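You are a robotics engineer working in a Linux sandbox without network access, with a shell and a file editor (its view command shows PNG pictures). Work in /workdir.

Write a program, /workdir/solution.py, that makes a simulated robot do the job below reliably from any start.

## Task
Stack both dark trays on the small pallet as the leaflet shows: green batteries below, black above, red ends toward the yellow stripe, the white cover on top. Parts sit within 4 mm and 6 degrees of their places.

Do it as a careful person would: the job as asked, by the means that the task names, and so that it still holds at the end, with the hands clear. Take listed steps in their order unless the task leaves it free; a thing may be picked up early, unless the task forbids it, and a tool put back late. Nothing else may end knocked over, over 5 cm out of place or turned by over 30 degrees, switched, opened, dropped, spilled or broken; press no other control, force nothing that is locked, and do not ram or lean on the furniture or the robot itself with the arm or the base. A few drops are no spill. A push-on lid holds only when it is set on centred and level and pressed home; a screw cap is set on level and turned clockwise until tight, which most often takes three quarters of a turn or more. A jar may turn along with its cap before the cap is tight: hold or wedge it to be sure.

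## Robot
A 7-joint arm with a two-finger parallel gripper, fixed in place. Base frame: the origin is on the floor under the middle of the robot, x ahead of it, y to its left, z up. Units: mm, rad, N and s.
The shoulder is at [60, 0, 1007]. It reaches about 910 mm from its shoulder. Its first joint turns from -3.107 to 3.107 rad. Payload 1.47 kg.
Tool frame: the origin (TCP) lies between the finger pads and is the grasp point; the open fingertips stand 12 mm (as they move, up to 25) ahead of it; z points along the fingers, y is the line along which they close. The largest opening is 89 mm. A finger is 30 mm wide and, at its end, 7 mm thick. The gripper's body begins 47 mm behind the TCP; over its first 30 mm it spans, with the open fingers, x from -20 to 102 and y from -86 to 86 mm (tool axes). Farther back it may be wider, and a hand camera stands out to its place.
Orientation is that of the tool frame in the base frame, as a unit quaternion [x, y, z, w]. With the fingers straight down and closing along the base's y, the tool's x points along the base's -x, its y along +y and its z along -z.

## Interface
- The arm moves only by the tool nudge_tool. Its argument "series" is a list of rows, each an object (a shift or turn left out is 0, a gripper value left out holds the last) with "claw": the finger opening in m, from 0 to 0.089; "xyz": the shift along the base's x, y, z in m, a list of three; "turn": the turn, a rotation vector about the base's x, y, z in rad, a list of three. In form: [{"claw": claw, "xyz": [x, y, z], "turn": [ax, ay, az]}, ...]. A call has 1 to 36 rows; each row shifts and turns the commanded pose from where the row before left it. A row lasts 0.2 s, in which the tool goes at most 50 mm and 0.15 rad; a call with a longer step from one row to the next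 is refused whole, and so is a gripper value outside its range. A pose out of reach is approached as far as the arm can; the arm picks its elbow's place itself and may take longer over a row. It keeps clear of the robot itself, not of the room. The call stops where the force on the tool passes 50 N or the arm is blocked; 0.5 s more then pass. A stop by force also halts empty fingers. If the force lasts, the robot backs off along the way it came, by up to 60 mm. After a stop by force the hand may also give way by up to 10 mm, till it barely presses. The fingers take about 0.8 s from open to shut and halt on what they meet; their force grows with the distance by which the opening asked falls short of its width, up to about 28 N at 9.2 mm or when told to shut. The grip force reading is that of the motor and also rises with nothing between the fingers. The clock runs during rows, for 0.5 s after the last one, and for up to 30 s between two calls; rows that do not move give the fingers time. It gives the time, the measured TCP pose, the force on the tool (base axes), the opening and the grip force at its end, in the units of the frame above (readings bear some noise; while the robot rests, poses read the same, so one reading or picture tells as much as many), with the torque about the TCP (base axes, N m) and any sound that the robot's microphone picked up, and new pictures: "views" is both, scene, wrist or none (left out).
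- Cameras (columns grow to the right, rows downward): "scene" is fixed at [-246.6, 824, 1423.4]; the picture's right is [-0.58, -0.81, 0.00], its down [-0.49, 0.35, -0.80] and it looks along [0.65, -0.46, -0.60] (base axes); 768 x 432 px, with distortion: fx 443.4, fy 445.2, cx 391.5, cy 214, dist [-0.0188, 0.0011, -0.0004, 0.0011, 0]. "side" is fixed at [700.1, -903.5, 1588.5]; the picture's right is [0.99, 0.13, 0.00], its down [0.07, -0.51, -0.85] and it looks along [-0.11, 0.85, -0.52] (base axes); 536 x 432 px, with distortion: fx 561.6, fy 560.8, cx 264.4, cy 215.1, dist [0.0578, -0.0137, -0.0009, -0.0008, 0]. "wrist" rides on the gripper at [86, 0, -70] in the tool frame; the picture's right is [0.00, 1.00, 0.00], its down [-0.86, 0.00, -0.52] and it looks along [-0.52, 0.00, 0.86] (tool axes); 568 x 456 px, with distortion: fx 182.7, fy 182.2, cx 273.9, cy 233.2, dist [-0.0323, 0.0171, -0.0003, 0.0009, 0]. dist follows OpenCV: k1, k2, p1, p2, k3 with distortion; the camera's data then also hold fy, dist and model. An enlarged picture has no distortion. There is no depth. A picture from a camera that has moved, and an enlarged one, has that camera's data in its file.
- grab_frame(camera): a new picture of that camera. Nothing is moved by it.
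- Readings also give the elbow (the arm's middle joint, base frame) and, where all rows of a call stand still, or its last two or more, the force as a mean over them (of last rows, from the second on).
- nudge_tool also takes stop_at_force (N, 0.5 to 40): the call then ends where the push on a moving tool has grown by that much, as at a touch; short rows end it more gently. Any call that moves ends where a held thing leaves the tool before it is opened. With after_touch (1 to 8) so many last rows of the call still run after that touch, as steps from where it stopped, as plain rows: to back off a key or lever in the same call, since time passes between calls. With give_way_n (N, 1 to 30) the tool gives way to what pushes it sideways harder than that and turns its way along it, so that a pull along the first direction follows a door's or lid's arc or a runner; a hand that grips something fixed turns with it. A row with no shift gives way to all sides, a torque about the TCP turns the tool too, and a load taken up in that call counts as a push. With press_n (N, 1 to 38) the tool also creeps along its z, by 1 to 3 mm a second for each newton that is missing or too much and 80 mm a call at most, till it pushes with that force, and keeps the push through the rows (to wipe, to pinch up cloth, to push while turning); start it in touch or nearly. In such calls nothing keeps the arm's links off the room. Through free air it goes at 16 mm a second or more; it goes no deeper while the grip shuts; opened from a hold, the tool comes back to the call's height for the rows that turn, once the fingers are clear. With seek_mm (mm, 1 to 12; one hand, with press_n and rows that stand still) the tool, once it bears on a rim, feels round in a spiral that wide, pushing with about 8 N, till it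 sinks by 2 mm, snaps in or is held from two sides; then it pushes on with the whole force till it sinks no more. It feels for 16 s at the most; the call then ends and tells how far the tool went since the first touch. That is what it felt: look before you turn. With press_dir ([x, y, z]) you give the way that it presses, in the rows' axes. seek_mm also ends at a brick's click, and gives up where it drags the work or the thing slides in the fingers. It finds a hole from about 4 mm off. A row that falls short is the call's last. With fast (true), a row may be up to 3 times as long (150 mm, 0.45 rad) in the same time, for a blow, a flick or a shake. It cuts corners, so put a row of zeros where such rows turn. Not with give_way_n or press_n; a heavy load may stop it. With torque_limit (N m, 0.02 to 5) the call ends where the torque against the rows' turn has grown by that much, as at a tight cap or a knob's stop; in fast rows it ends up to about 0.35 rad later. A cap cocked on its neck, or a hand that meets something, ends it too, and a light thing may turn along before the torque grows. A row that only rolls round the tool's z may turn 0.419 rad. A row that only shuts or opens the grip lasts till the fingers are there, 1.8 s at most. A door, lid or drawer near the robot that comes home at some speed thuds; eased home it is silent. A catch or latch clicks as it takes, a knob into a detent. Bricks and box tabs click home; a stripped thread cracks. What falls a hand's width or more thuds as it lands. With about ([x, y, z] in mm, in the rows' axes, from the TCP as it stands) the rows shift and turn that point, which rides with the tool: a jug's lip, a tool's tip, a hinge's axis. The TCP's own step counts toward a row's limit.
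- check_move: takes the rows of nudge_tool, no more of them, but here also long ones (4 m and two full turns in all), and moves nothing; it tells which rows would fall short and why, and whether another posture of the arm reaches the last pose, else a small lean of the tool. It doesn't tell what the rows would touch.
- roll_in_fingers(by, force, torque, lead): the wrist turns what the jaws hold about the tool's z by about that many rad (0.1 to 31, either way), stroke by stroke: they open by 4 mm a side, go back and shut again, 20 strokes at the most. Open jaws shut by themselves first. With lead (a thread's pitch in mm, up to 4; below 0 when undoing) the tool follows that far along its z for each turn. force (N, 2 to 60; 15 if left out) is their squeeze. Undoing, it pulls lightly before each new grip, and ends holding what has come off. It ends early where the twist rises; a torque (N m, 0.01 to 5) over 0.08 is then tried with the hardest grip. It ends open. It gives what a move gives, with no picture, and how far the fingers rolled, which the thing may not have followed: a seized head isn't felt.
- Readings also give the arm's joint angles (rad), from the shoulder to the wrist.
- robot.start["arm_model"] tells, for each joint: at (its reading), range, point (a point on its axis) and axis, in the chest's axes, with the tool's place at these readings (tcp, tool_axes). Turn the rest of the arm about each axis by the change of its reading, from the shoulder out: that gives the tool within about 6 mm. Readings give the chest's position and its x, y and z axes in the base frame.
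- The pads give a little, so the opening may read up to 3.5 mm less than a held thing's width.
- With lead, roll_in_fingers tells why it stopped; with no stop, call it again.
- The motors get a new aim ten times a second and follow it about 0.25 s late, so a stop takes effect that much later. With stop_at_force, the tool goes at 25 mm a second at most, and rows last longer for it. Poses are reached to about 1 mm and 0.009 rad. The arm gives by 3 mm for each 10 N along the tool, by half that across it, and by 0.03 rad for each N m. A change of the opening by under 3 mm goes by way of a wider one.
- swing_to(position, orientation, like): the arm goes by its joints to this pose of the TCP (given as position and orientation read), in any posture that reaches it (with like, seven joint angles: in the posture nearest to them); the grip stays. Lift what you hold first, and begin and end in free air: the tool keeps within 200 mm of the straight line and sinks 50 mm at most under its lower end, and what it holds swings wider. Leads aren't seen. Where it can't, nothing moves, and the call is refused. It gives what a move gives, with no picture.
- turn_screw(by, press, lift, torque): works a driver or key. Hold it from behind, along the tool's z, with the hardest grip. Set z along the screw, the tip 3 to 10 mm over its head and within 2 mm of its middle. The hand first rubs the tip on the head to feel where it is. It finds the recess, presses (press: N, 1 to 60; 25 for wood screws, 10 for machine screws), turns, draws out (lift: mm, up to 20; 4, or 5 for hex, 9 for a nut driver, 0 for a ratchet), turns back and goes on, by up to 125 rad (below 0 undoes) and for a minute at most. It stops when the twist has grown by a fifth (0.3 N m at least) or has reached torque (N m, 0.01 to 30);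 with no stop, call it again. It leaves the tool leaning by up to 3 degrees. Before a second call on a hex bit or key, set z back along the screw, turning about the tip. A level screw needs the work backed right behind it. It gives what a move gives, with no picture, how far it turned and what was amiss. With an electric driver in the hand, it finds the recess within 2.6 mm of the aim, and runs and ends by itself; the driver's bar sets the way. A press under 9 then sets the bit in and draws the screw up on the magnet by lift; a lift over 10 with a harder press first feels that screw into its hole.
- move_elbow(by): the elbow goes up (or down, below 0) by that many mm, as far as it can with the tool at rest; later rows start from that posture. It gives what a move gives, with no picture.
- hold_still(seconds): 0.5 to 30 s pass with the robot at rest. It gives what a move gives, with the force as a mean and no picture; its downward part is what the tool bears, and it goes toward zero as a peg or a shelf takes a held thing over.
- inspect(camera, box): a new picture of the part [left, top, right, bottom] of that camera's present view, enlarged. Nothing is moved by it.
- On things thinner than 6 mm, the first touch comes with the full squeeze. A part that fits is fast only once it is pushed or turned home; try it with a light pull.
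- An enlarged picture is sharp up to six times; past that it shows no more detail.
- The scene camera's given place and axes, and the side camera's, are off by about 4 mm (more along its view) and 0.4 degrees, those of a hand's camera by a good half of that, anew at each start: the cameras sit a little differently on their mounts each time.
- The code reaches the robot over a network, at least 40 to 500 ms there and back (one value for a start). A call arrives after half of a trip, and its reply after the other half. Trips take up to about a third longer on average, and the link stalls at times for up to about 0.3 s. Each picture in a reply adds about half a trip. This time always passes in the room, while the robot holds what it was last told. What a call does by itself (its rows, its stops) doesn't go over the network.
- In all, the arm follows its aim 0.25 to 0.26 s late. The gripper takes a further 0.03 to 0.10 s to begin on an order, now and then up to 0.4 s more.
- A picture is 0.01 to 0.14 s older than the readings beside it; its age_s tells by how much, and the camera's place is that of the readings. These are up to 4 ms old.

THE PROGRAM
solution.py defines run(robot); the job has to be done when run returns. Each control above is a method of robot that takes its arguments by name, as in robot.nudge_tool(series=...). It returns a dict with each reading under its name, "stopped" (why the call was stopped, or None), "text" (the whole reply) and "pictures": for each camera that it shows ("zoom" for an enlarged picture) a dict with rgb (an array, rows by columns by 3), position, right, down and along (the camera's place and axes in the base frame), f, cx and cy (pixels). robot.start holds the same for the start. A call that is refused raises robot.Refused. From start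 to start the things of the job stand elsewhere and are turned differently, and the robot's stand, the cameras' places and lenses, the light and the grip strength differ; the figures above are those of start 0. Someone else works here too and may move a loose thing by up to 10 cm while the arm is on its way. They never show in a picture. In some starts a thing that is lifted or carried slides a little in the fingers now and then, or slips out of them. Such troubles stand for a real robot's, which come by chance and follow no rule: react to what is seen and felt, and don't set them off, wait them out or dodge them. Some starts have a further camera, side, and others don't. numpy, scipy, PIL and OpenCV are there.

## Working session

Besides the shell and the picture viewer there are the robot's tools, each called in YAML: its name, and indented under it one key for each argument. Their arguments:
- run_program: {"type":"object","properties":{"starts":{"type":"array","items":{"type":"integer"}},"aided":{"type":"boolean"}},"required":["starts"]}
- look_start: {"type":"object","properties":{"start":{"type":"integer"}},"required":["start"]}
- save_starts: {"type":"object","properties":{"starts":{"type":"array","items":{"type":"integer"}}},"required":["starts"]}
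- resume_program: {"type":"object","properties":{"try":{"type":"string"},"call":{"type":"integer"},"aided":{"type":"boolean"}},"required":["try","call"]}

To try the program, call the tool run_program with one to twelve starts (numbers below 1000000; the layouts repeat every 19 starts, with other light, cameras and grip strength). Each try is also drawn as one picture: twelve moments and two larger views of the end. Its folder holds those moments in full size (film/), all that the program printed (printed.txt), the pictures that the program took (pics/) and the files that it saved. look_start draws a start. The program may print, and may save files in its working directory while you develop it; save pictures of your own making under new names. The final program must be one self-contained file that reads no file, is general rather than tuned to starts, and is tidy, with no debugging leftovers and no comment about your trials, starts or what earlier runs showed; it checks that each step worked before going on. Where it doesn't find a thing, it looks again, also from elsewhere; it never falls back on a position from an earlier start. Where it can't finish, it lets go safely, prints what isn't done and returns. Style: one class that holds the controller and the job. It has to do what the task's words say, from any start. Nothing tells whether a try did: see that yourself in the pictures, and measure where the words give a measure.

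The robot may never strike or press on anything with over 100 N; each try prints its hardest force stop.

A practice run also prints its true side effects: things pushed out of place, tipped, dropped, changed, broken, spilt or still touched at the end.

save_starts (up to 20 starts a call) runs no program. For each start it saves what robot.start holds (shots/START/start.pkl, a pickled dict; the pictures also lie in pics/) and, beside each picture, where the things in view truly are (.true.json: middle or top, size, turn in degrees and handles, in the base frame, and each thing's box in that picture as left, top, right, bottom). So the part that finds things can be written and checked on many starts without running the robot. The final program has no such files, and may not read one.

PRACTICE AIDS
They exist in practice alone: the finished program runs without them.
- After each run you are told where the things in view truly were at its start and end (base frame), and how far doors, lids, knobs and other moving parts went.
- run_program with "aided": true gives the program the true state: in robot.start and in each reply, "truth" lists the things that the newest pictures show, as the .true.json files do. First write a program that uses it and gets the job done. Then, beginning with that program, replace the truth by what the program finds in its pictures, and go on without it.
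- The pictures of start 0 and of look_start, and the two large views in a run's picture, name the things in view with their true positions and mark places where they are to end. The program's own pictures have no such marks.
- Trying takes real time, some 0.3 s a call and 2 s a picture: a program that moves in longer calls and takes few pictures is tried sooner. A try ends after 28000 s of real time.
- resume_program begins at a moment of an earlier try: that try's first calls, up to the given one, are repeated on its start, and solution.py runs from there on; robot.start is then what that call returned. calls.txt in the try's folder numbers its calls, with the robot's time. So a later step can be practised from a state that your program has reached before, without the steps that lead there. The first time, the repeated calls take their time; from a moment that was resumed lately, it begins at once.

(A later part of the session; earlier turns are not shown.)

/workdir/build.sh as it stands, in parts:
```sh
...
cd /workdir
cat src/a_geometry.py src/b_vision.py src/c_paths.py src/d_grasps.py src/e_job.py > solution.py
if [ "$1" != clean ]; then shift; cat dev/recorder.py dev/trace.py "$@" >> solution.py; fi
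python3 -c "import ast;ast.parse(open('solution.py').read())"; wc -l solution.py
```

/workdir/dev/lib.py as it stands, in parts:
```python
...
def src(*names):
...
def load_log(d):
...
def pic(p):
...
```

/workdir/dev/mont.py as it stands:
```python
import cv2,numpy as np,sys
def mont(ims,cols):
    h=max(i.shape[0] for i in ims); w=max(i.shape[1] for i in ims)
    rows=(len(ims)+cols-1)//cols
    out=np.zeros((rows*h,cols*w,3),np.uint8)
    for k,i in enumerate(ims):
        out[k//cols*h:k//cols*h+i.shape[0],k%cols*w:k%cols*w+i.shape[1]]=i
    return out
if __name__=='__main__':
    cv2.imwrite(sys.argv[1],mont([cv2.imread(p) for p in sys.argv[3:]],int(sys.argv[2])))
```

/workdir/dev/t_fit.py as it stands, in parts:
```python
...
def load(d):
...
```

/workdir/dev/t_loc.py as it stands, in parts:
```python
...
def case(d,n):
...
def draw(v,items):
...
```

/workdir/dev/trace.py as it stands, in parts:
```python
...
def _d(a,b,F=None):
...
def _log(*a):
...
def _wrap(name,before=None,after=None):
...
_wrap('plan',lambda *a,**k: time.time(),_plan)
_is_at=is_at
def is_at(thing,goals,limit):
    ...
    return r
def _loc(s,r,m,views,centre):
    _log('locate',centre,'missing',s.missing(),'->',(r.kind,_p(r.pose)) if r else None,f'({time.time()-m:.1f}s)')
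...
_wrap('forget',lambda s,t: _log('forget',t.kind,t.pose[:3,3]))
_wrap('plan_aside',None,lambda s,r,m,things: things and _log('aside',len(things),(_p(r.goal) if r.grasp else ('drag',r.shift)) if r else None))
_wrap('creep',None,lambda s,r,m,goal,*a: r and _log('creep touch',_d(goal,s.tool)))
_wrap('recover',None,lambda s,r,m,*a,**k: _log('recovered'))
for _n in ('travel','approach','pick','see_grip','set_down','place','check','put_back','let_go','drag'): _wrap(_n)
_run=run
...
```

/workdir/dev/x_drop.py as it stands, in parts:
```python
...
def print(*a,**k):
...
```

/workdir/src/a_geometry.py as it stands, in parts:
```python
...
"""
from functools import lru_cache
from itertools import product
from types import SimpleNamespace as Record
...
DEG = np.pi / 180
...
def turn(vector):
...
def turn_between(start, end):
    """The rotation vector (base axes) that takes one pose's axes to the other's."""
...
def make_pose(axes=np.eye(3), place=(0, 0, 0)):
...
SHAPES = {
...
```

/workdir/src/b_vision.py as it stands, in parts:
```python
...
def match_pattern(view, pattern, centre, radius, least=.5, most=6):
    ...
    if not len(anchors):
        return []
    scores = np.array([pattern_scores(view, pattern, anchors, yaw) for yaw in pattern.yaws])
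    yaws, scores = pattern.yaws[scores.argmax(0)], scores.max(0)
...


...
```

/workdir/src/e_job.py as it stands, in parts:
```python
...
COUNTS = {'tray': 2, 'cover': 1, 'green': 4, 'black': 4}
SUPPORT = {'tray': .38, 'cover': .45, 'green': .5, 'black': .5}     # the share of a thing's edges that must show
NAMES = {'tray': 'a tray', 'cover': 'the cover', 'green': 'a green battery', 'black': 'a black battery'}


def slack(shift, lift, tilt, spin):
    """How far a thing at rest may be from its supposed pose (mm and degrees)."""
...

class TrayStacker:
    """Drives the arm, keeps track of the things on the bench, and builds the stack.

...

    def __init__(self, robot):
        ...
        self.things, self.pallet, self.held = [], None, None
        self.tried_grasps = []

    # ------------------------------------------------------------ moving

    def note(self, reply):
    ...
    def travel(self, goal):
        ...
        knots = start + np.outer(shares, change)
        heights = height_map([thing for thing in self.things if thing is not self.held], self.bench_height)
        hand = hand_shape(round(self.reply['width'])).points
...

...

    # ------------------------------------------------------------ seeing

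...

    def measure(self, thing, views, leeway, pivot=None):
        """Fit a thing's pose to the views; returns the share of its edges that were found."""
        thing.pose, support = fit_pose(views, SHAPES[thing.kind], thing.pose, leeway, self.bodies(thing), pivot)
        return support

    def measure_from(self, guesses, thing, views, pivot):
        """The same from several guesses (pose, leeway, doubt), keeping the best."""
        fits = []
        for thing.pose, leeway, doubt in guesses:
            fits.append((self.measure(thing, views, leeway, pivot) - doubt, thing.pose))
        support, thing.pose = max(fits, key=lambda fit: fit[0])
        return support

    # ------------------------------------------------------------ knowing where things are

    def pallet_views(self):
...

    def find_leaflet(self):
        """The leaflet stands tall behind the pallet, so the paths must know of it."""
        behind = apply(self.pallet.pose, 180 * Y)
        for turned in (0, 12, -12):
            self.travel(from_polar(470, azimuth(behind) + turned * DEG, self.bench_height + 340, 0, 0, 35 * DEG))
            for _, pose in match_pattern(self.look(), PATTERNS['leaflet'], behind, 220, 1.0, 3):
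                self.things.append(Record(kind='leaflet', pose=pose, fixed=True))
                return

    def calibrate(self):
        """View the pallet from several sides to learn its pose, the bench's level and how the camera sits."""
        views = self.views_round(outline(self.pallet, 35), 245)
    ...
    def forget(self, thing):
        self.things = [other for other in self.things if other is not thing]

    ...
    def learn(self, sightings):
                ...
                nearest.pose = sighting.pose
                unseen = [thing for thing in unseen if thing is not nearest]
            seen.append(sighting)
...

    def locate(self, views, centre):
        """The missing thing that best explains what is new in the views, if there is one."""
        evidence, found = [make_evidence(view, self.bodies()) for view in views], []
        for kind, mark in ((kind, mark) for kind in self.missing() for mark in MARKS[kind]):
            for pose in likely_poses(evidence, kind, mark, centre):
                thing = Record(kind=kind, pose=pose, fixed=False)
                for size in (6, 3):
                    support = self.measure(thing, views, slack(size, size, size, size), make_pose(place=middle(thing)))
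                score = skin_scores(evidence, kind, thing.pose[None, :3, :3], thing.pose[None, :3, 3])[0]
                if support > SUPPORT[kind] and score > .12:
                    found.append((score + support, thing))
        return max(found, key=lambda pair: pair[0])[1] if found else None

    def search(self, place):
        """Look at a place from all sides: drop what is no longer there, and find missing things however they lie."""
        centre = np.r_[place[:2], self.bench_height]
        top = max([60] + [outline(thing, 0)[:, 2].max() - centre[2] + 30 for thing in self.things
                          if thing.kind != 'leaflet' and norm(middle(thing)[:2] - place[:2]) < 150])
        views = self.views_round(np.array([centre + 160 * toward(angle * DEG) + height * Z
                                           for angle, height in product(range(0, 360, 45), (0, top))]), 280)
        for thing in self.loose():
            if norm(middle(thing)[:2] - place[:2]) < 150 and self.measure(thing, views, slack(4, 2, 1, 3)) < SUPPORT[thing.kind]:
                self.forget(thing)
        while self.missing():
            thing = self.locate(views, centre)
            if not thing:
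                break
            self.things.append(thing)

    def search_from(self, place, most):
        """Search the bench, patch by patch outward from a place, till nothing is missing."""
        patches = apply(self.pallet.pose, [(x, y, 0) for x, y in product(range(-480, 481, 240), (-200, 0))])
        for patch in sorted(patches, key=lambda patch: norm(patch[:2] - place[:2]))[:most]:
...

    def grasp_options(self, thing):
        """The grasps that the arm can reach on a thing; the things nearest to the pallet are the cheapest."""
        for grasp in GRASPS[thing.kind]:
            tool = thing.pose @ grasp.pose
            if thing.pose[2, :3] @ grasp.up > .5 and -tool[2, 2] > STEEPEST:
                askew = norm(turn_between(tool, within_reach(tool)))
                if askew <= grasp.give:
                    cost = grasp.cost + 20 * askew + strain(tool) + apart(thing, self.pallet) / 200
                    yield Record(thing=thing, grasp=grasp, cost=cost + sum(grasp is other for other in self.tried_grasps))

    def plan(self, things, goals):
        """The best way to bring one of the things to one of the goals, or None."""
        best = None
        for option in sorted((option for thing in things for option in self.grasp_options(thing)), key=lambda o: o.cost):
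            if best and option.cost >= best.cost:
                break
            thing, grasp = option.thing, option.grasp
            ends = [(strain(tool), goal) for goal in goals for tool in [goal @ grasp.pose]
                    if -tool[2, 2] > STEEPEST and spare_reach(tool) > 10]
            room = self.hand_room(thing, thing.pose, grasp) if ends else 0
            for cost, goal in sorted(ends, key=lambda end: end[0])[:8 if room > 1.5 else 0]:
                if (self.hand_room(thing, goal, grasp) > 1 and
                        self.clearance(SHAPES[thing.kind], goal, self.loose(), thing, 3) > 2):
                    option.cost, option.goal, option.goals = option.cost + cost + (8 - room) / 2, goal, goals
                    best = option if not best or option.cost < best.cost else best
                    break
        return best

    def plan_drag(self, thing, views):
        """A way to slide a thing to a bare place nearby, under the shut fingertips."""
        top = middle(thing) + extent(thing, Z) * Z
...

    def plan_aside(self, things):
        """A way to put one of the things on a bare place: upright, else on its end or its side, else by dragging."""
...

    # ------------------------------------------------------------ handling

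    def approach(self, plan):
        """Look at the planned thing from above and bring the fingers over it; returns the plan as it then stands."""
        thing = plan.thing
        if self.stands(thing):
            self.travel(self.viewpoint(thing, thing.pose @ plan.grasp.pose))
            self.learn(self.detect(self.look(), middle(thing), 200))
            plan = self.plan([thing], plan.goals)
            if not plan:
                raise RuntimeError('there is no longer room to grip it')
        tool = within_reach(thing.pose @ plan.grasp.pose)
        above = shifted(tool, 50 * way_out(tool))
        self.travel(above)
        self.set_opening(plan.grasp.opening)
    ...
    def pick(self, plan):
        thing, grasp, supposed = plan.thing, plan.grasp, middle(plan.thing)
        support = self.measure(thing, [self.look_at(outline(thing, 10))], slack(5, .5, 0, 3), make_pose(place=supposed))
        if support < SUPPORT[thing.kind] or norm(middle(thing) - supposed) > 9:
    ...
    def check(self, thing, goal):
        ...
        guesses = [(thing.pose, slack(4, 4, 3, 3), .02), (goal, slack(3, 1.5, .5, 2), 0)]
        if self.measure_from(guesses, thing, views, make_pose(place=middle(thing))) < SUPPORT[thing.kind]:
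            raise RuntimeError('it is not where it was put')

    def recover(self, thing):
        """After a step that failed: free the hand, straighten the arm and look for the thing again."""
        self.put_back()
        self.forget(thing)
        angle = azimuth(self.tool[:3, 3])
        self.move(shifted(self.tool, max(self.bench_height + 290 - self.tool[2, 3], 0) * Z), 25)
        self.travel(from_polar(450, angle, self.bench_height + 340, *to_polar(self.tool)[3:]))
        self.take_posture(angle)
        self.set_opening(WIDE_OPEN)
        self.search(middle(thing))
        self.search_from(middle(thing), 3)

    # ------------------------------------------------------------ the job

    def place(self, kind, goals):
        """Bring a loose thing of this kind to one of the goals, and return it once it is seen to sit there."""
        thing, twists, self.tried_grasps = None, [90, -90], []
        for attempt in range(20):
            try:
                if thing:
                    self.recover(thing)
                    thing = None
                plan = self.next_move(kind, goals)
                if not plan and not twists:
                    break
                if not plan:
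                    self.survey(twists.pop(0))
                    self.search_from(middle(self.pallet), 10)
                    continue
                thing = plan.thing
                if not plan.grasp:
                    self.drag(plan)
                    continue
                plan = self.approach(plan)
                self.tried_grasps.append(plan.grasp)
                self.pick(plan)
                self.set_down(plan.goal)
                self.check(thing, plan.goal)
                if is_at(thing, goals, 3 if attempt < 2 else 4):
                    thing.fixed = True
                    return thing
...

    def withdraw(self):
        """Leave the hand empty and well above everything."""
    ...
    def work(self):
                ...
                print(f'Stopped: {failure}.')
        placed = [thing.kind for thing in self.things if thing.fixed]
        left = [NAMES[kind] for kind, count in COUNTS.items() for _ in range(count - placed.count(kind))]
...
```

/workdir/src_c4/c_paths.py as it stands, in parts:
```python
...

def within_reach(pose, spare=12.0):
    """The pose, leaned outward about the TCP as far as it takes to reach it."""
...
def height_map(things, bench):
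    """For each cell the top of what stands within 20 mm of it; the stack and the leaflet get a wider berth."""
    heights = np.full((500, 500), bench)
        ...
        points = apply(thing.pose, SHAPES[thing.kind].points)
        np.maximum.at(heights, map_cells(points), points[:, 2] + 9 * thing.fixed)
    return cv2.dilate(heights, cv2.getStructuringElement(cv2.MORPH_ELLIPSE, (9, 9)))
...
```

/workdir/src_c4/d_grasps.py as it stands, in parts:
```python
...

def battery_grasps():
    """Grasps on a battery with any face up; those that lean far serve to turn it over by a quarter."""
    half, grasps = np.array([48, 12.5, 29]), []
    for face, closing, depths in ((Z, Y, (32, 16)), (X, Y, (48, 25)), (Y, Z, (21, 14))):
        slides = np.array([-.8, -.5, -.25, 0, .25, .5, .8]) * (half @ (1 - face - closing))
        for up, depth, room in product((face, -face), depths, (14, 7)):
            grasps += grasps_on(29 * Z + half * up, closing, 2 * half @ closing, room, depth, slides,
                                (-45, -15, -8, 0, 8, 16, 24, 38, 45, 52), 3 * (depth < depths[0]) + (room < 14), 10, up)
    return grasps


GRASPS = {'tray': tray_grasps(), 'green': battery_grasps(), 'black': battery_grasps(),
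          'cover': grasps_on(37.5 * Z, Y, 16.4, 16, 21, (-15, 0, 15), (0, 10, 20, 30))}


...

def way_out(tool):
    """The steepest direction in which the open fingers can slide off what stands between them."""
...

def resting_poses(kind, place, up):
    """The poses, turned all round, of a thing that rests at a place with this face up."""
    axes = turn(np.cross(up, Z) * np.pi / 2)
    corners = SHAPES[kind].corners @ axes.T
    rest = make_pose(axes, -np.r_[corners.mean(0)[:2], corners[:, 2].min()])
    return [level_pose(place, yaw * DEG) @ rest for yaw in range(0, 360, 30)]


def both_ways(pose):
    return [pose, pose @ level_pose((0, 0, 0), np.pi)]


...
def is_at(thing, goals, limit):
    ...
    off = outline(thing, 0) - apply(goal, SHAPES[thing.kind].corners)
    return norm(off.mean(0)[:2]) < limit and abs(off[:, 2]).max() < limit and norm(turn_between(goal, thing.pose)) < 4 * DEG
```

```bash
cd /workdir && python3 - <<'EOF'
def sub(s,a,b):
    assert s.count(a)==1,(s.count(a),a); return s.replace(a,b)
def between(s,a,b,new):
    i=s.index(a); j=s.index(b,i); return s[:i]+new+s[j:]
p='src/a_geometry.py'; s=open(p).read()
s=sub(s,"from functools import lru_cache\n","from contextlib import suppress\nfrom functools import lru_cache\n")
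open(p,'w').write(s)

p='src/c_paths.py'; s=open(p).read()
s=sub(s,"def within_reach(",'''def wrist_is_bent(pose):
    """Whether the fingers point well below or beside the forearm's line; in line with it the wrist would flip."""
    fingers = pose[:3, 2]
    arm = pose[:3, 3] - 247 * fingers - SHOULDER
    arm -= 76 * unit(arm - (arm @ fingers) * fingers)
    length, ahead = np.clip(norm(arm), 60, 648), toward(heading(arm))
    pitch = np.arcsin(unit(arm)[2]) - np.arccos((length ** 2 + 351 ** 2 - 298 ** 2) / (2 * 351 * length)) - 12.7 * DEG
    return fingers @ (np.sin(pitch) * ahead - np.cos(pitch) * Z) + abs(fingers @ np.cross(Z, ahead)) / 2 > .15


def within_reach(''')
s=sub(s,'''    """For each cell the top of what stands within 20 mm of it; the stack and the leaflet get a wider berth."""''',
'''    """For each cell the top of what stands within 20 mm of it; the stack and the leaflet get a wider berth."""''')
s=sub(s,"points[:, 2] + 9 * thing.fixed)","points[:, 2] + 9 * (thing.fixed or points[:, 2].min() > bench + 30))")
open(p,'w').write(s)

p='src/d_grasps.py'; s=open(p).read()
s=between(s,"def battery_grasps","GRASPS = ",'''def battery_grasps():
    """Grasps on a battery with any face up. Those that lean far turn it over; shallow pinches pull it from a jam."""
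    half, grasps = np.array([48, 12.5, 29]), []
    for face, closing, deep, shallow in ((Z, Y, 32, 16), (X, Y, 48, 25), (Y, Z, 21, 14)):
        slides = np.array([-.8, -.5, -.25, 0, .25, .5, .8]) * (half @ (1 - face - closing))
        for up in (face, -face):
            rib = 29 * Z + half * up, closing, 2 * half @ closing
            for depth, room, cost in ((deep, 14, 0), (deep, 7, 1), (shallow, 14, 3), (shallow, 7, 4)):
                grasps += grasps_on(*rib, room, depth, slides, (-45, -15, -8, 0, 8, 16, 24, 38, 45, 52), cost, 10, up)
            grasps += grasps_on(*rib, 4, 9, slides, (-8, 0, 8), 9, 10, up)
    return grasps


''')
s=sub(s,"def way_out(",'''def can_hold(tool):
    """Whether the arm can hold the tool at this pose, with the fingers steep enough to work from above."""
    return -tool[2, 2] > STEEPEST and spare_reach(tool) > 10 and wrist_is_bent(tool)


def can_carry(start, end):
    return all(wrist_is_bent(shifted(tool, 50 * Z)) for tool in curved([to_polar(start), to_polar(end)], 200, .5))


def way_out(''')
s=between(s,"def resting_poses","def both_ways",'''def resting_poses(kind, place, up):
    """Poses, turned all round, of a thing that rests at a place with this face up and can be righted from there."""
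    axes = turn(np.cross(up, Z) * np.pi / 2)
    corners = SHAPES[kind].corners @ axes.T
    rest = make_pose(axes, -np.r_[corners.mean(0)[:2], corners[:, 2].min()])
    righting = make_pose(turn(up[0] * np.pi / 4 * Y) @ fingers_down(0), 29 * Z + 20 * up)
    poses = [level_pose(place, yaw * DEG) @ rest for yaw in range(0, 360, 30)]
    return [pose for pose in poses if not up[0] or can_hold(pose @ righting)]


''')
s=between(s,"    return norm(off.mean(0)[:2]) < limit","\n",'''    return max(norm(off.mean(0)[:2]), abs(off[:, 2]).max()) < limit and norm(turn_between(goal, thing.pose)) < 4 * DEG''')
open(p,'w').write(s)

p='src/e_job.py'; s=open(p).read()
s=sub(s,"""        self.tried_grasps = []

""","""        self.tried_grasps = []
        self.undone = ['the lower tray', 'the green batteries', 'the upper tray', 'the black batteries', 'the cover']

""")
s=sub(s,"    # ------------------------------------------------------------ seeing",'''    def straighten(self):
        """Lift the hand clear of everything and take that posture anew."""
        angle = azimuth(self.tool[:3, 3])
        with suppress(RuntimeError):        # a wound-up arm may not get all the way
            self.move(shifted(self.tool, max(self.bench_height + 290 - self.tool[2, 3], 0) * Z), 25)
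            self.travel(from_polar(450, angle, self.bench_height + 340, *to_polar(self.tool)[3:]))
        if self.tool[2, 3] < self.bench_height + 230:
            raise RuntimeError('the hand does not come up')
        self.take_posture(angle)

    def keep_posture(self):
        """The elbow and the wrist drift round as the arm works."""
        joints = self.reply['joint angles']
        if abs(joints[2]) > 1 or abs(joints[4]) > 1.6 or joints[5] < 0:
            self.straighten()

    # ------------------------------------------------------------ seeing''')
s=between(s,"    def find_leaflet","    def calibrate",'''    def find_leaflet(self):
        """The leaflet stands tall behind the pallet, so the paths must know of it."""
        behind, radius = apply(self.pallet.pose, 180 * Y), to_polar(self.pallet.pose)[0] - 40
        for turned in (0, 12, -12):
            self.travel(from_polar(radius, azimuth(behind) + turned * DEG, self.bench_height + 340, 0, 0, 35 * DEG))
            for _, pose in match_pattern(self.look(), PATTERNS['leaflet'], behind, 240, 1.0, 3):
                self.things = [thing for thing in self.things if thing.kind != 'leaflet']
                self.things.append(Record(kind='leaflet', pose=pose, fixed=True))
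                return

''')
s=between(s,"    def locate(","    def search_from",'''    def locate(self, views, centre):
        """The missing thing that best explains what is new in the views, if there is one."""
        found = []
        for kind in self.missing():
            for score, pose in likely_poses(views, self.bodies(), kind, centre):
                thing = Record(kind=kind, pose=pose, fixed=False)
                if score > .08:
                    for size in (6, 3):
                        support = self.measure(thing, views, slack(size, size, size, size))
                    if support > SUPPORT[kind] and not any(same_place(other, thing) for other in self.things):
                        found.append((score + support, thing))
        return max(found, key=lambda pair: pair[0])[1] if found else None

    def search(self, place):
        """Look at a place from all sides: measure what is there anew, and find missing things however they lie."""
        centre = np.r_[place[:2], self.bench_height]
        near = [thing for thing in self.things if thing.kind != 'leaflet' and norm((middle(thing) - place)[:2]) < 160]
        top = max([60] + [outline(thing, 0)[:, 2].max() - centre[2] + 30 for thing in near])
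        self.keep_posture()
        views = self.views_round(np.array([centre + 160 * toward(angle * DEG) + height * Z for angle, height
                                           in product(range(0, 360, 45), (0, top))]), SEARCH_DISTANCE)
        for thing in near:
            guesses = [(thing.pose, slack(4, .5, 0, 3), 0), (thing.pose, slack(5, 4, 8, 4), .06)]
            if not thing.fixed and self.measure_from(guesses, thing, views) < SUPPORT[thing.kind]:
                self.forget(thing)
        while self.missing():
            thing = self.locate(views, centre)
            if not thing:
                break
            self.things.append(thing)

''')
s=between(s,"    def measure(","    # ------------------------------------------------------------ knowing",'''    def measure(self, thing, views, leeway, pivot=None):
        """Fit a thing's pose to the views; returns the share of its edges that were found."""
        pivot = make_pose(place=middle(thing)) if pivot is None else pivot
        thing.pose, support = fit_pose(views, SHAPES[thing.kind], thing.pose, leeway, self.bodies(thing), pivot)
        return support

    def measure_from(self, guesses, thing, views, pivot=None):
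        """The same from several guesses (pose, leeway, doubt), keeping the best."""
        fits = []
        for thing.pose, leeway, doubt in guesses:
            fits.append((self.measure(thing, views, leeway, pivot) - doubt, thing.pose))
        support, thing.pose = max(fits, key=lambda fit: fit[0])
        return support

''')
s=sub(s,"slack(5, .5, 0, 3), make_pose(place=supposed))","slack(5, .5, 0, 3))")
s=sub(s,"self.measure_from(guesses, thing, views, make_pose(place=middle(thing)))","self.measure_from(guesses, thing, views)")
s=between(s,"    def grasp_options","    def plan_drag",'''    def grasp_options(self, thing):
        """The grasps that the arm can reach on a thing; the things nearest to the pallet are the cheapest."""
        for grasp in GRASPS[thing.kind]:
            exact = thing.pose @ grasp.pose
            if thing.pose[2, :3] @ grasp.up > .5 and -exact[2, 2] > STEEPEST:
                tool = within_reach(exact)
                askew = norm(turn_between(exact, tool))
                if askew <= grasp.give and can_hold(tool):
                    cost = grasp.cost + 20 * askew + strain(tool) + apart(thing, self.pallet) / 200
                    cost += sum(grasp is other for other in self.tried_grasps)
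                    yield Record(thing=thing, grasp=grasp, tool=tool, cost=cost)

    def plan(self, things, goals):
        """The best way to bring one of the things to one of the goals, or None."""
        best, options = None, [option for thing in things for option in self.grasp_options(thing)]
        for option in sorted(options, key=lambda option: option.cost):
            if best and option.cost >= best.cost:
                break
            thing, grasp = option.thing, option.grasp
            ends = [(strain(goal @ grasp.pose), goal) for goal in goals if can_hold(goal @ grasp.pose)]
            room = self.hand_room(thing, thing.pose, grasp) if ends else 0
            for cost, goal in sorted(ends, key=lambda end: end[0])[:12 if room > 1 else 0]:
                if (can_carry(option.tool, goal @ grasp.pose) and self.hand_room(thing, goal, grasp) > 1 and
                        self.clearance(SHAPES[thing.kind], goal, self.loose(), thing, 3) > 2):
                    option.cost, option.goal, option.goals = option.cost + cost + (8 - room) / 2, goal, goals
                    best = option if not best or option.cost < best.cost else best
                    break
        return best

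''')
s=between(s,"    def plan_aside","    # ------------------------------------------------------------ handling",'''    def plan_aside(self, things, views):
        """A way to put one of the things on a bare place: upright, else on its end or its side, else by dragging."""
        for faces, thing in product(([Z], [X, -X], [Y, -Y]), things):
            room = norm(SHAPES[thing.kind].corners[-1, :2]) + 30
            plan = self.plan([thing], [pose for place in bare_places(views, self.pallet.pose[:3, 3], 600, room, 4)
                                       for up in faces for pose in resting_poses(thing.kind, place, up)])
            if plan:
                return plan
        return next(filter(None, (self.plan_drag(thing, views) for thing in things)), None)

    def next_move(self, kind, slots, seated):
        """Fallen things go first. What cannot go into a slot goes aside, or else a neighbour that is in its way."""
        waiting = without(self.loose(), seated)
        things = [thing for thing in waiting if not self.stands(thing)] or without(self.loose(kind), seated)
        for goals in slots:
            plan = self.plan([thing for thing in things if thing.kind == kind], goals)
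            if plan or not things:
                return plan
        neighbours = [other for other in without(self.loose(), things)
                      if self.clearance(SHAPES[other.kind], other.pose, things, None, 40) < 40]
        neighbours.sort(key=lambda other: min(apart(other, thing) for thing in things))
        views = self.overview()
        return self.plan_aside(things, views) or self.plan_aside(neighbours, views)

''')
s=sub(s,"""        thing = plan.thing
        if self.stands(thing):
            self.travel(self.viewpoint(thing, thing.pose @ plan.grasp.pose))
""","""        thing = plan.thing
        if self.stands(thing):
            leaflets = [other for other in self.things if other.kind == 'leaflet']
            if self.clearance(hand_shape(WIDE_OPEN), plan.tool, leaflets, None, 90) < 90:
                self.find_leaflet()
            self.travel(self.viewpoint(thing, plan.tool))
""")
s=sub(s,"""        tool = within_reach(thing.pose @ plan.grasp.pose)
        above = shifted(tool, 50 * way_out(tool))
""","""        above = shifted(plan.tool, 50 * way_out(plan.tool))
""")
s=between(s,"    def recover","    def withdraw",'''    def recover(self, thing):
        """After a step that failed: free the hand, straighten the arm and look for the thing again."""
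        self.put_back()
        self.forget(thing)
        self.straighten()
        self.set_opening(WIDE_OPEN)
        self.find_leaflet()
        self.search(middle(thing))
        self.search_from(middle(thing), 3)

    # ------------------------------------------------------------ the job

    def carry_out(self, plan):
        if not plan.grasp:
            return self.drag(plan)
        plan = self.approach(plan)
        self.tried_grasps.append(plan.grasp)
        self.pick(plan)
        self.set_down(plan.goal)
        self.check(plan.thing, plan.goal)

    def place(self, kind, slots, count):
        """Work till so many things of this kind are seen to sit in slots, and return them."""
        lost, twists, self.tried_grasps = None, [90, -90], []
        for attempt in range(24):
            try:
                if lost:
                    self.recover(lost)
                    lost = None
                limit = 3 if attempt < 3 else 4
                seated = [thing for thing in self.loose(kind) if any(is_at(thing, goals, limit) for goals in slots)]
                if len(seated) >= count:
                    return seated
                free = [goals for goals in slots if not any(is_at(thing, goals, limit) for thing in seated)]
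                self.keep_posture()
                plan = self.next_move(kind, free, seated)
                if plan:
                    lost = plan.thing
                    self.carry_out(plan)
                    lost = lost if not plan.grasp else None
                elif twists:
                    self.survey(twists.pop(0))
                    self.search_from(middle(self.pallet), 10)
                else:
                    break
            except (RuntimeError, self.robot.Refused) as setback:
                print(f'Setback with {self.undone[0]}: {setback}')
        raise RuntimeError(f'{self.undone[0]} could not be found or put in place')

    def fill(self, kind, slots):
        """Fill the slots, each a list of goals; what then sits in them is not touched again."""
        for count in range(1, len(slots) + 1):
            seated = self.place(kind, slots, count)
        for thing in seated:
            thing.fixed = True
        self.undone.pop(0)
        return seated

    def stack(self):
        self.find_pallet()
        self.calibrate()
        self.find_leaflet()
        self.survey(-90)
        if self.missing():
            self.survey(90)
        seat = nominal = shifted(self.pallet.pose, DECK_HEIGHT * Z)
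        for colour in ('green', 'black'):
            tray = self.fill('tray', [both_ways(seat)])[0]
            yaw = heading(nominal[:3, 0])
            yaw += wrap(2 * (heading(tray.pose[:3, 0]) - yaw)) / 2
            seat = level_pose(np.r_[tray.pose[:2, 3], nominal[2, 3]], yaw)
            self.fill(colour, [[seat @ level_pose((x, 0, POCKET_FLOOR), np.pi / 2)] for x in POCKETS])
            nominal = shifted(nominal, TRAY_PITCH * Z)
            seat = shifted(nominal, np.r_[seat[:2, 3] - nominal[:2, 3], 0] / 2)
        self.fill('cover', [both_ways(seat)])

''')
s=between(s,"        placed = [thing.kind","\n\n\ndef run","""        print('Not done: ' + ', '.join(self.undone) + '.' if self.undone else 'The stack is complete.')""")
s=between(s,"NAMES = ","\n","").replace("must show\n\n\n\n","must show\n\n\n")
s=sub(s,"class TrayStacker:",'''def without(things, others):
    return [thing for thing in things if not any(thing is other for other in others)]


class TrayStacker:''')
s=sub(s,"self.things = [other for other in self.things if other is not thing]","self.things = without(self.things, [thing])")
s=sub(s,"unseen = [thing for thing in unseen if thing is not nearest]","unseen = without(unseen, [nearest])")
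s=sub(s,"height_map([thing for thing in self.things if thing is not self.held], self.bench_height)","height_map(without(self.things, [self.held]), self.bench_height)")
open(p,'w').write(s)

p='dev/trace.py'; s=open(p).read()
s=between(s,"_is_at=is_at","def _loc",'''def _chk(s,r,m,thing,goal):
    on=goal[2,3]>s.bench_height+30 and goal[2,2]>.9 and norm((goal[:3,3]-s.pallet.pose[:3,3])[:2])<100
    _log(('SEATED' if is_at(thing,[goal],3) else '!! NOT SEATED') if on else '## set aside',thing.kind,_d(goal,thing.pose,s.pallet.pose))
_wrap('check',None,_chk)
_wrap('straighten',lambda s: _log('straighten',s.reply['joint angles']))
''')
s=s.replace("_wrap('plan_aside',None,lambda s,r,m,things:","_wrap('plan_aside',None,lambda s,r,m,things,views:").replace("'place','check',","'place',")
open(p,'w').write(s)
EOF
cat > dev/t_bend.py <<'EOF'
from lib import *
exec(src('a_geometry','b_vision','c_paths'))
R=[]
for d in glob.glob('runs/013_*'):
    for n,k,o in pickle.load(open(f'{d}/log.pkl','rb'))[6:]:
        if 'position' in o:
            j=o['joint angles']; T=make_pose(Rotation.from_quat(o['orientation']).as_matrix(),o['position'])
            R.append((wrist_is_bent(T),np.sin(j[5])*(np.cos(j[4])+abs(np.sin(j[4]))/2),j[2],j[4],j[5]))
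R=np.array(R); print(len(R))
for lo,hi in ((-2,-.2),(-.2,0),(0,.1),(.1,.2),(.2,.3),(.3,.5),(.5,2)):
    m=(R[:,1]>lo)&(R[:,1]<=hi); print(lo,hi,m.sum(),R[m,0].mean().round(2))
EOF
python3 dev/t_bend.py; sed -i 's/^GRASPS/GRASPS/' src/d_grasps.py; python3 dev/t_plan.py
```

```text
3660
-2 -0.2 64 0.0
-0.2 0 99 0.0
0 0.1 26 0.08
0.1 0.2 34 0.15
0.2 0.3 42 0.79
0.3 0.5 99 1.0
0.5 2 3296 1.0
0 L 16s  tray c2.8 w84/89 tip[0 0] lean10; green c1.6 w25/39 tip[0 0] lean0; green c2.0 w25/39 tip[0 0] lean0; green c2.8 w25/39 tip[0 0] lean0; tray c3.7 w84/89 tip[0 0] lean25; black c1.6 w25/39 tip[0 0] lean0; black c2.1 w25/39 tip[0 0] lean0; black c2.2 w25/39 tip[0 0] lean0; black c3.1 w25/39 tip[0 0] lean0;
1 L 15s  tray c1.8 w84/89 tip[0 0] lean0; green c2.0 w25/39 tip[0 0] lean0; green c2.5 w25/39 tip[0 0] lean0; green c3.3 w25/39 tip[0 0] lean0; tray c6.1 w34/40 tip[-25  15] lean30; black c1.9 w25/39 tip[0 0] lean0; black c2.5 w25/39 tip[0 0] lean0; black c3.0 w25/39 tip[0 0] lean0;
2 L 14s  tray c3.1 w84/89 tip[0 0] lean25; green c2.1 w25/39 tip[0 0] lean0; green c2.2 w25/39 tip[0 0] lean0; green c3.4 w25/39 tip[0 0] lean0; tray c3.4 w84/89 tip[0 0] lean20; black c2.8 w25/39 tip[0 0] lean0; black c3.3 w25/39 tip[0 0] lean0; black c4.3 w25/32 tip[-38   0] lean0; black c1.5 w25/39 tip[0 0] lean0; cover c2.6 w16/32 tip[0 0] lean20;
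3 L 11s  tray c2.9 w84/89 tip[0 0] lean20; green c1.8 w25/39 tip[0 0] lean0; green c2.0 w25/39 tip[0 0] lean0; green c2.9 w25/39 tip[0 0] lean0; green c4.8 w25/39 tip[0 0] lean0; tray c7.2 w4/15 tip[ 0 63] lean15; black c2.3 w25/39 tip[0 0] lean0; black c2.7 w25/39 tip[0 0] lean0; black c2.8 w25/39 tip[0 0] lean0;
4 L 11s  tray c2.3 w84/89 tip[0 0] lean0; green c1.8 w25/39 tip[0 0] lean0; green c2.4 w25/39 tip[-12   0] lean0; green c2.9 w25/39 tip[0 0] lean0; green c3.5 w25/39 tip[0 0] lean0; tray c7.2 w4/15 tip[  0 -63] lean25; black c1.5 w25/39 tip[0 0] lean0; black c1.6 w25/39 tip[0 0] lean0; black c2.9 w25/39 tip[12  0] lean0; black c5.2 w25/39 tip[0 0] lean0;
5 - 11s  tray c1.6 w84/89 tip[0 0] lean0; green c1.7 w25/39 tip[0 0] lean0; green c2.0 w25/39 tip[0 0] lean0; green c2.3 w25/39 tip[0 0] lean0; green c2.8 w25/39 tip[0 0] lean0; tray c1.9 w84/89 tip[0 0] lean0; black c1.6 w25/39 tip[0 0] lean0; black c1.6 w25/39 tip[0 0] lean0; black c2.2 w25/39 tip[0 0] lean0;
6 L 18s  tray c1.5 w84/89 tip[0 0] lean0; green c1.7 w25/39 tip[0 0] lean0; green c3.8 w25/39 tip[0 0] lean0; green c4.9 w25/39 tip[0 0] lean0; tray c2.1 w84/89 tip[0 0] lean0; black c1.6 w25/39 tip[0 0] lean0; black c2.6 w25/39 tip[0 0] lean0; black c2.7 w25/39 tip[0 0] lean0; black c4.4 w25/39 tip[0 0] lean16;
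7 - 16s  tray c6.7 w4/15 tip[  0 -63] lean15; green c2.2 w25/39 tip[0 0] lean0; green c2.7 w25/39 tip[0 0] lean0; green c3.5 w25/39 tip[0 0] lean0; green c4.1 w25/39 tip[0 0] lean0; tray c8.4 w4/15 tip[  0 -63] lean35; black c1.9 w25/39 tip[0 0] lean0; black c2.0 w25/39 tip[0 0] lean0; black c2.7 w25/39 tip[0 0] lean0; black c3.0 w25/39 tip[0 0] lean0;
8 L 15s  tray c1.5 w84/89 tip[0 0] lean0; green c1.7 w25/39 tip[0 0] lean0; green c2.9 w25/39 tip[0 0] lean0; green c3.8 w25/39 tip[0 0] lean0; green c4.3 w25/39 tip[0 0] lean0; tray c2.5 w84/89 tip[0 0] lean10; black c2.3 w25/39 tip[0 0] lean0; black c2.9 w25/39 tip[0 0] lean0; black c3.9 w25/39 tip[0 0] lean0;
9 L 12s  tray c2.0 w84/89 tip[0 0] lean0; green c1.9 w25/39 tip[0 0] lean0; green c2.1 w25/39 tip[0 0] lean0; tray c6.9 w4/15 tip[  0 -63] lean15; black c1.6 w25/39 tip[0 0] lean0; black c2.2 w25/39 tip[0 0] lean0; black c2.9 w25/39 tip[0 0] lean0;
10 - 14s  tray c3.1 w84/89 tip[0 0] lean15; green c1.8 w25/39 tip[0 0] lean0; green c2.0 w25/39 tip[0 0] lean8; green c2.3 w25/39 tip[0 0] lean0; tray c4.8 w84/89 tip[  0 -15] lean30; black c1.9 w25/39 tip[0 0] lean0; black c2.3 w25/39 tip[0 0] lean0; black c2.6 w25/39 tip[0 0] lean0;
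11 L 14s  tray c1.6 w84/89 tip[0 0] lean0; green c2.1 w25/39 tip[0 0] lean0; green c2.6 w25/39 tip[0 0] lean0; green c4.7 w25/39 tip[0 0] lean0; tray c3.3 w84/89 tip[0 0] lean20; black c1.7 w25/39 tip[0 0] lean0; black c2.6 w25/39 tip[0 0] lean0; black c3.1 w25/39 tip[0 0] lean0;
12 L 13s  tray c1.4 w84/89 tip[0 0] lean0; green c2.6 w25/39 tip[0 0] lean0; green c3.8 w25/39 tip[0 0] lean0; green c3.8 w25/39 tip[0 0] lean0; tray c2.9 w84/89 tip[0 0] lean10; black c1.9 w25/39 tip[0 0] lean0; black c2.6 w25/39 tip[0 0] lean0; black c2.0 w25/39 tip[0 0] lean0;
13 - 15s  tray c6.9 w4/15 tip[  0 -63] lean15; green c2.5 w25/39 tip[0 0] lean0; green c2.8 w25/39 tip[0 0] lean0; green c2.8 w25/39 tip[0 0] lean0; tray c7.0 w4/15 tip[ 0 63] lean15; black c1.8 w25/39 tip[0 0] lean0; black c1.9 w25/39 tip[0 0] lean0; black c2.8 w25/39 tip[0 0] lean0;
14 - 14s  tray c1.9 w84/89 tip[0 0] lean0; green c2.6 w25/39 tip[0 0] lean0; green c2.8 w25/39 tip[0 0] lean0; green c3.6 w25/39 tip[0 0] lean0; tray c3.1 w84/89 tip[0 0] lean20; black c1.6 w25/39 tip[0 0] lean0; black c2.2 w25/39 tip[0 0] lean0; black c3.7 w25/39 tip[0 0] lean0;
15 L 14s  tray c1.6 w84/89 tip[0 0] lean0; green c1.9 w25/39 tip[0 0] lean0; green c2.4 w25/39 tip[0 0] lean0; green c4.4 w25/39 tip[0 0] lean0; tray c2.4 w84/89 tip[0 0] lean10; black c1.8 w25/39 tip[0 0] lean0; black c2.4 w25/39 tip[0 0] lean0; black c3.0 w25/39 tip[0 0] lean0;
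16 L 14s  tray c1.8 w84/89 tip[0 0] lean0; green c1.6 w25/39 tip[0 0] lean0; green c2.2 w25/39 tip[0 0] lean0; green c2.5 w25/39 tip[0 0] lean0; green c3.1 w25/39 tip[0 0] lean0; tray c1.8 w84/89 tip[0 0] lean0; black c1.5 w25/39 tip[0 0] lean0; black c1.7 w25/39 tip[0 0] lean0; black c1.9 w25/39 tip[0 0] lean0; black c2.1 w25/39 tip[0 0] lean0;
17 L 14s  tray c1.7 w84/89 tip[0 0] lean0; green c2.3 w25/39 tip[0 0] lean0; green c2.6 w25/39 tip[0 0] lean0; green c4.0 w25/39 tip[0 0] lean0; tray c2.5 w84/89 tip[0 0] lean10; black c2.3 w25/39 tip[0 0] lean0; black c3.3 w25/39 tip[0 0] lean0; black c4.5 w25/39 tip[0 0] lean0;
18 - 15s  tray c1.9 w84/89 tip[0 0] lean0; green c1.8 w25/39 tip[0 0] lean0; green c2.1 w25/39 tip[0 0] lean0; green c2.8 w25/39 tip[0 0] lean0; green c3.1 w25/39 tip[0 0] lean0; tray c3.6 w84/89 tip[0 0] lean25; black c1.6 w25/39 tip[0 0] lean0; black c1.7 w25/39 tip[0 0] lean8; black c3.2 w25/39 tip[0 0] lean0;
```

```bash
cd /workdir && cat > dev/t_c22.py <<'EOF'
import sys; sys.argv=sys.argv[:1]
from t_loc import *
def show(r):
    if not r: return print('none')
    g=r.grasp
    print(r.thing.kind,middle(r.thing),*( (f'cost {r.cost:.1f} w {g.width} open {g.opening} tip',apply(g.pose,[0,0,fingertip(g.width)]),'z',r.tool[:3,2]*100,'goal',r.goal[:3,3],r.goal[:3,2]*100) if g else ('drag',r.shift)))
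J,views,L=case('runs/013_start22',0)
for t in J.things:
    if t.kind=='black': t.fixed=False
J.keep_posture=lambda:None; J.views_round=lambda *a: views; t0=time.time()
J.search(L['centre']); print(time.time()-t0)
P=inv(J.pallet.pose)
for t in J.loose('black'): print(apply(P,middle(t)),(P@t.pose)[:3,2]*100)
seat=J.pallet.pose@level_pose((0,0,113)); slots=[[seat@level_pose((x,0,POCKET_FLOOR),np.pi/2)] for x in POCKETS]
seated=[t for t in J.loose('black') if any(is_at(t,g,3) for g in slots)]; print(len(seated))
log=load_log('runs/013_start22')
def wide(c):
    o=log[c-1][2]; tool=make_pose(Rotation.from_quat(o['orientation']).as_matrix(),o['position'])
    return make_view(pic(log[c][2]['pictures']['wrist']),L['mount'],(hand_shape(89,3),tool),L['bench'])
V=[wide(c) for c in(270,272,274,276)]; J.overview=lambda: V; t0=time.time()
show(J.next_move('black',[g for g in slots if not any(is_at(t,g,3) for t in seated)],seated)); print(time.time()-t0)
J,views,L=case('runs/013_start25',2)
J.things.append(Record(kind=L['found'][0],pose=L['found'][1],fixed=False)); J.things[1].pose=level_pose([914,-66,740],-90*DEG)@make_pose(turn(-LEAFLET_LEAN*X),[0,-96,0])
log=load_log('runs/013_start25'); V=[wide(c) for c in(241,243,245,247)]; J.overview=lambda: V; t0=time.time()
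seat=J.pallet.pose@level_pose((0,0,40)); slots=[[seat@level_pose((x,0,POCKET_FLOOR),np.pi/2)] for x in POCKETS[2:]]
show(J.next_move('green',slots,[])); print(time.time()-t0)
EOF
export OMP_NUM_THREADS=1; python3 dev/t_c22.py
```

```text
21.903321743011475
[-74.6  -0.6 153.6] [  0.    0.1 100. ]
[ 243.2 -166.8   28.8] [  0.   0. 100.]
1
black [530.7 187.2 769.3] cost 2.8 w 25.0 open 39.0 tip [ 0.  0. 26.] z [  -0.    0. -100.] goal [458.9 494.7 865.3] [ -0.   0. 100.]
0.6841950416564941
green [746.  -40.2 752.3] cost 3.8 w 58.0 open 72.0 tip [ 0.  -8.5 29. ] z [ -1.    3.2 -99.9] goal [ 399.7 -445.   752.4] [-86.6 -50.    0. ]
4.296254873275757
```

```bash
cd /workdir && cat > dev/t_d22.py <<'EOF'
import sys; sys.argv=sys.argv[:1]
from t_loc import *
J,views,L=case('runs/013_start22',0); P=inv(J.pallet.pose)
for t in J.things:
    if t.kind=='black': t.fixed=False
J.keep_posture=lambda:None; J.views_round=lambda *a: views
m=J.measure
def me(t,*a):
    p0=middle(t); r=m(t,*a); print('  m',apply(P,p0),'->',apply(P,middle(t)),(P@t.pose)[:3,2]*100,round(r,2)); return r
J.measure=me
lp=likely_poses
def likely_poses(*a):
    r=lp(*a); print('scores',[round(s,2) for s,_ in r]); return r
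J.search(L['centre'])
EOF
export OMP_NUM_THREADS=1; python3 dev/t_d22.py
```

```text
  m [-23.7  -0.3 153.9] -> [-27.   -0.9 154. ] [  0.1  -0.1 100. ] 0.29
  m [-23.7  -0.3 153.9] -> [-31.5   1.3 149.9] [  6.4 -10.   99.3] 0.26
  m [-74.4  -0.9 153.7] -> [-74.6  -0.6 153.6] [  0.    0.1 100. ] 0.73
  m [-74.4  -0.9 153.7] -> [-74.2  -0.8 153.7] [ -1.8   0.5 100. ] 0.75
  m [-44.8   1.3 155.8] -> [-41.    0.5 154. ] [14.7 -4.3 98.8] 0.5
  m [-41.    0.5 154. ] -> [-40.9   0.5 154. ] [14.4 -4.3 98.9] 0.49
  m [-45.1   0.8 158.3] -> [-41.1   0.5 154. ] [14.8 -4.5 98.8] 0.49
  m [-41.1   0.5 154. ] -> [-40.9   0.5 154. ] [14.3 -4.3 98.9] 0.49
  m [-52.7   1.4 156.5] -> [-48.    0.7 155.8] [41.2 -4.9 91. ] 0.47
  m [-48.    0.7 155.8] -> [-47.4   0.7 155.5] [38.8 -4.9 92. ] 0.47
  m [-49.1   1.7 159.6] -> [-48.2   0.9 155.5] [41.1 -6.1 91. ] 0.44
  m [-48.2   0.9 155.5] -> [-47.4   0.6 155.6] [38.7 -4.9 92.1] 0.47
  m [-49.1   1.7 156.2] -> [-47.    0.8 155.2] [37.  -5.3 92.8] 0.49
  m [-47.    0.8 155.2] -> [-45.7   0.7 154.7] [32.3 -5.3 94.5] 0.46
```

```bash
cd /workdir && python3 - <<'EOF'
def between(s,a,b,new):
    i=s.index(a); j=s.index(b,i); return s[:i]+new+s[j:]
p='src/b_vision.py'; s=open(p).read()
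s=between(s,"def likely_poses","    return []\n",'''def likely_poses(views, bodies, kind, centre, count=6):
    """Scored poses round centre, which lies on the bench, that best explain the colours; bred from many guesses."""
    corners, random = SHAPES[kind].corners, np.random.default_rng(0)
    size, core = norm(np.ptp(corners, axis=0)), corners.mean(0)
    coarse, fine = ([make_evidence(view, bodies, size / cells) for view in views] for cells in (11, 20))
    axes, places = first_guesses(fine, kind, centre, 4000)
    for spread in (.24, .18, .13, .1, .075, .055, .04, .03, 0) if len(axes) else ():
        outlines = axes @ corners.T + places[..., None]
        sunk = np.maximum(centre[2] - 3 - outlines[:, 2].min(1), 0)
        scores = explained(coarse if spread > .09 else fine, kind, axes, places)
        rank, leaders = scores + .06 * abs(axes[:, 2]).max(1) - sunk / 100, []
        while len(leaders) < count + 200 * spread and rank.max() > -np.inf:
            leaders.append(rank.argmax())
            rank[norm(outlines - outlines[leaders[-1]], axis=1).mean(1) < size / 5] = -np.inf
        if not spread:
            return [(scores[k], make_pose(axes[k], places[k])) for k in leaders]
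        parents = np.tile(leaders, 30)
        noise = random.normal(0, spread, (len(parents), 6)) * (np.arange(len(parents)) >= len(leaders))[:, None]
        middles = outlines.mean(2)[parents] + noise[:, :3] * size / 4
        axes = turn(noise[:, 3:]) @ axes[parents]
        places = middles - axes @ core
''')
open(p,'w').write(s)
EOF
cat >> dev/t_d22.py <<'EOF'
log=pickle.load(open('runs/013_start22/log.pkl','rb'))
for t in log[L['calls'][2]][2].get('truth') or log[L['calls'][2]-1][2]['truth']:
    if 'black' in t['name']: print(apply(P,t['centre']),{k:v for k,v in t.items() if k not in('name','box','centre')})
cv2.imwrite('v/m.png',mont([draw(v,[(SHAPES[t.kind],t.pose,(0,255,255)) for t in J.loose('black')]) for v in views],3))
EOF
export OMP_NUM_THREADS=1; python3 dev/t_d22.py | awk 'NR>4 && (NR%2==1 || !/ m /)'
```

```text
  m [-32.4   0.4 155.7] -> [-30.6  -0.4 156.1] [-24.5  -0.9  97. ] 0.6
  m [-46.5 -11.6 146.7] -> [-44.7 -12.2 142.2] [-22.9  27.7  93.3] 0.28
  m [-27.1 -11.4 145.1] -> [-29.8 -11.9 141.7] [ 0.7 34.5 93.9] 0.27
  m [-60.4   1.7 170.9] -> [-60.8   1.8 163.2] [83.2 -8.  54.8] 0.45
  m [-60.8  -4.5 160.1] -> [-58.9  -7.6 151.5] [-25.6 -18.3  94.9] 0.24
  m [-47.5 -11.8 146.3] -> [-45.2 -10.4 143.5] [41.7 28.6 86.3] 0.35
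  m [ 16.3  -0.7 152.4] -> [ 16.3  -2.1 150.3] [-96.2  -1.6  27.3] 0.51
  m [ -9.9   5.6 156.7] -> [ -5.1   2.2 155.2] [ 82.5 -55.   12.8] 0.22
  m [  8.    0.9 149.3] -> [ 16.7  -0.5 154.4] [-48.3 -12.   86.8] 0.29
  m [ -5.7  -9.1 130.8] -> [ -2.4 -12.2 129.3] [-56.4  14.6  81.3] 0.34
  m [ 26.  -18.3 140.2] -> [ 25.8 -14.5 140.7] [-55.3  35.7  75.3] 0.25
  m [-27.4   3.1 166.3] -> [-26.9   2.8 166.7] [-35.  -70.4  61.8] 0.23
[-74.6   0.3 153.5] {'size': [96.0, 25.0, 58.0], 'yaw': 45.0, 'tilt': 0, 'foot_top_z': [865.0, 923.0]}
[ 244.2 -166.    28.5] {'size': [96.0, 25.0, 58.0], 'yaw': -127.0, 'tilt': 0, 'foot_top_z': [740.0, 798.0]}
[ 14.5   0.3 150.5] {'size': [96.0, 25.0, 58.0], 'yaw': 45.0, 'tilt': 60, 'foot_top_z': [866.0, 916.0]}
[-29.4   0.3 155.5] {'size': [96.0, 25.0, 58.0], 'yaw': 45.0, 'tilt': 15, 'foot_top_z': [865.0, 927.0]}
```

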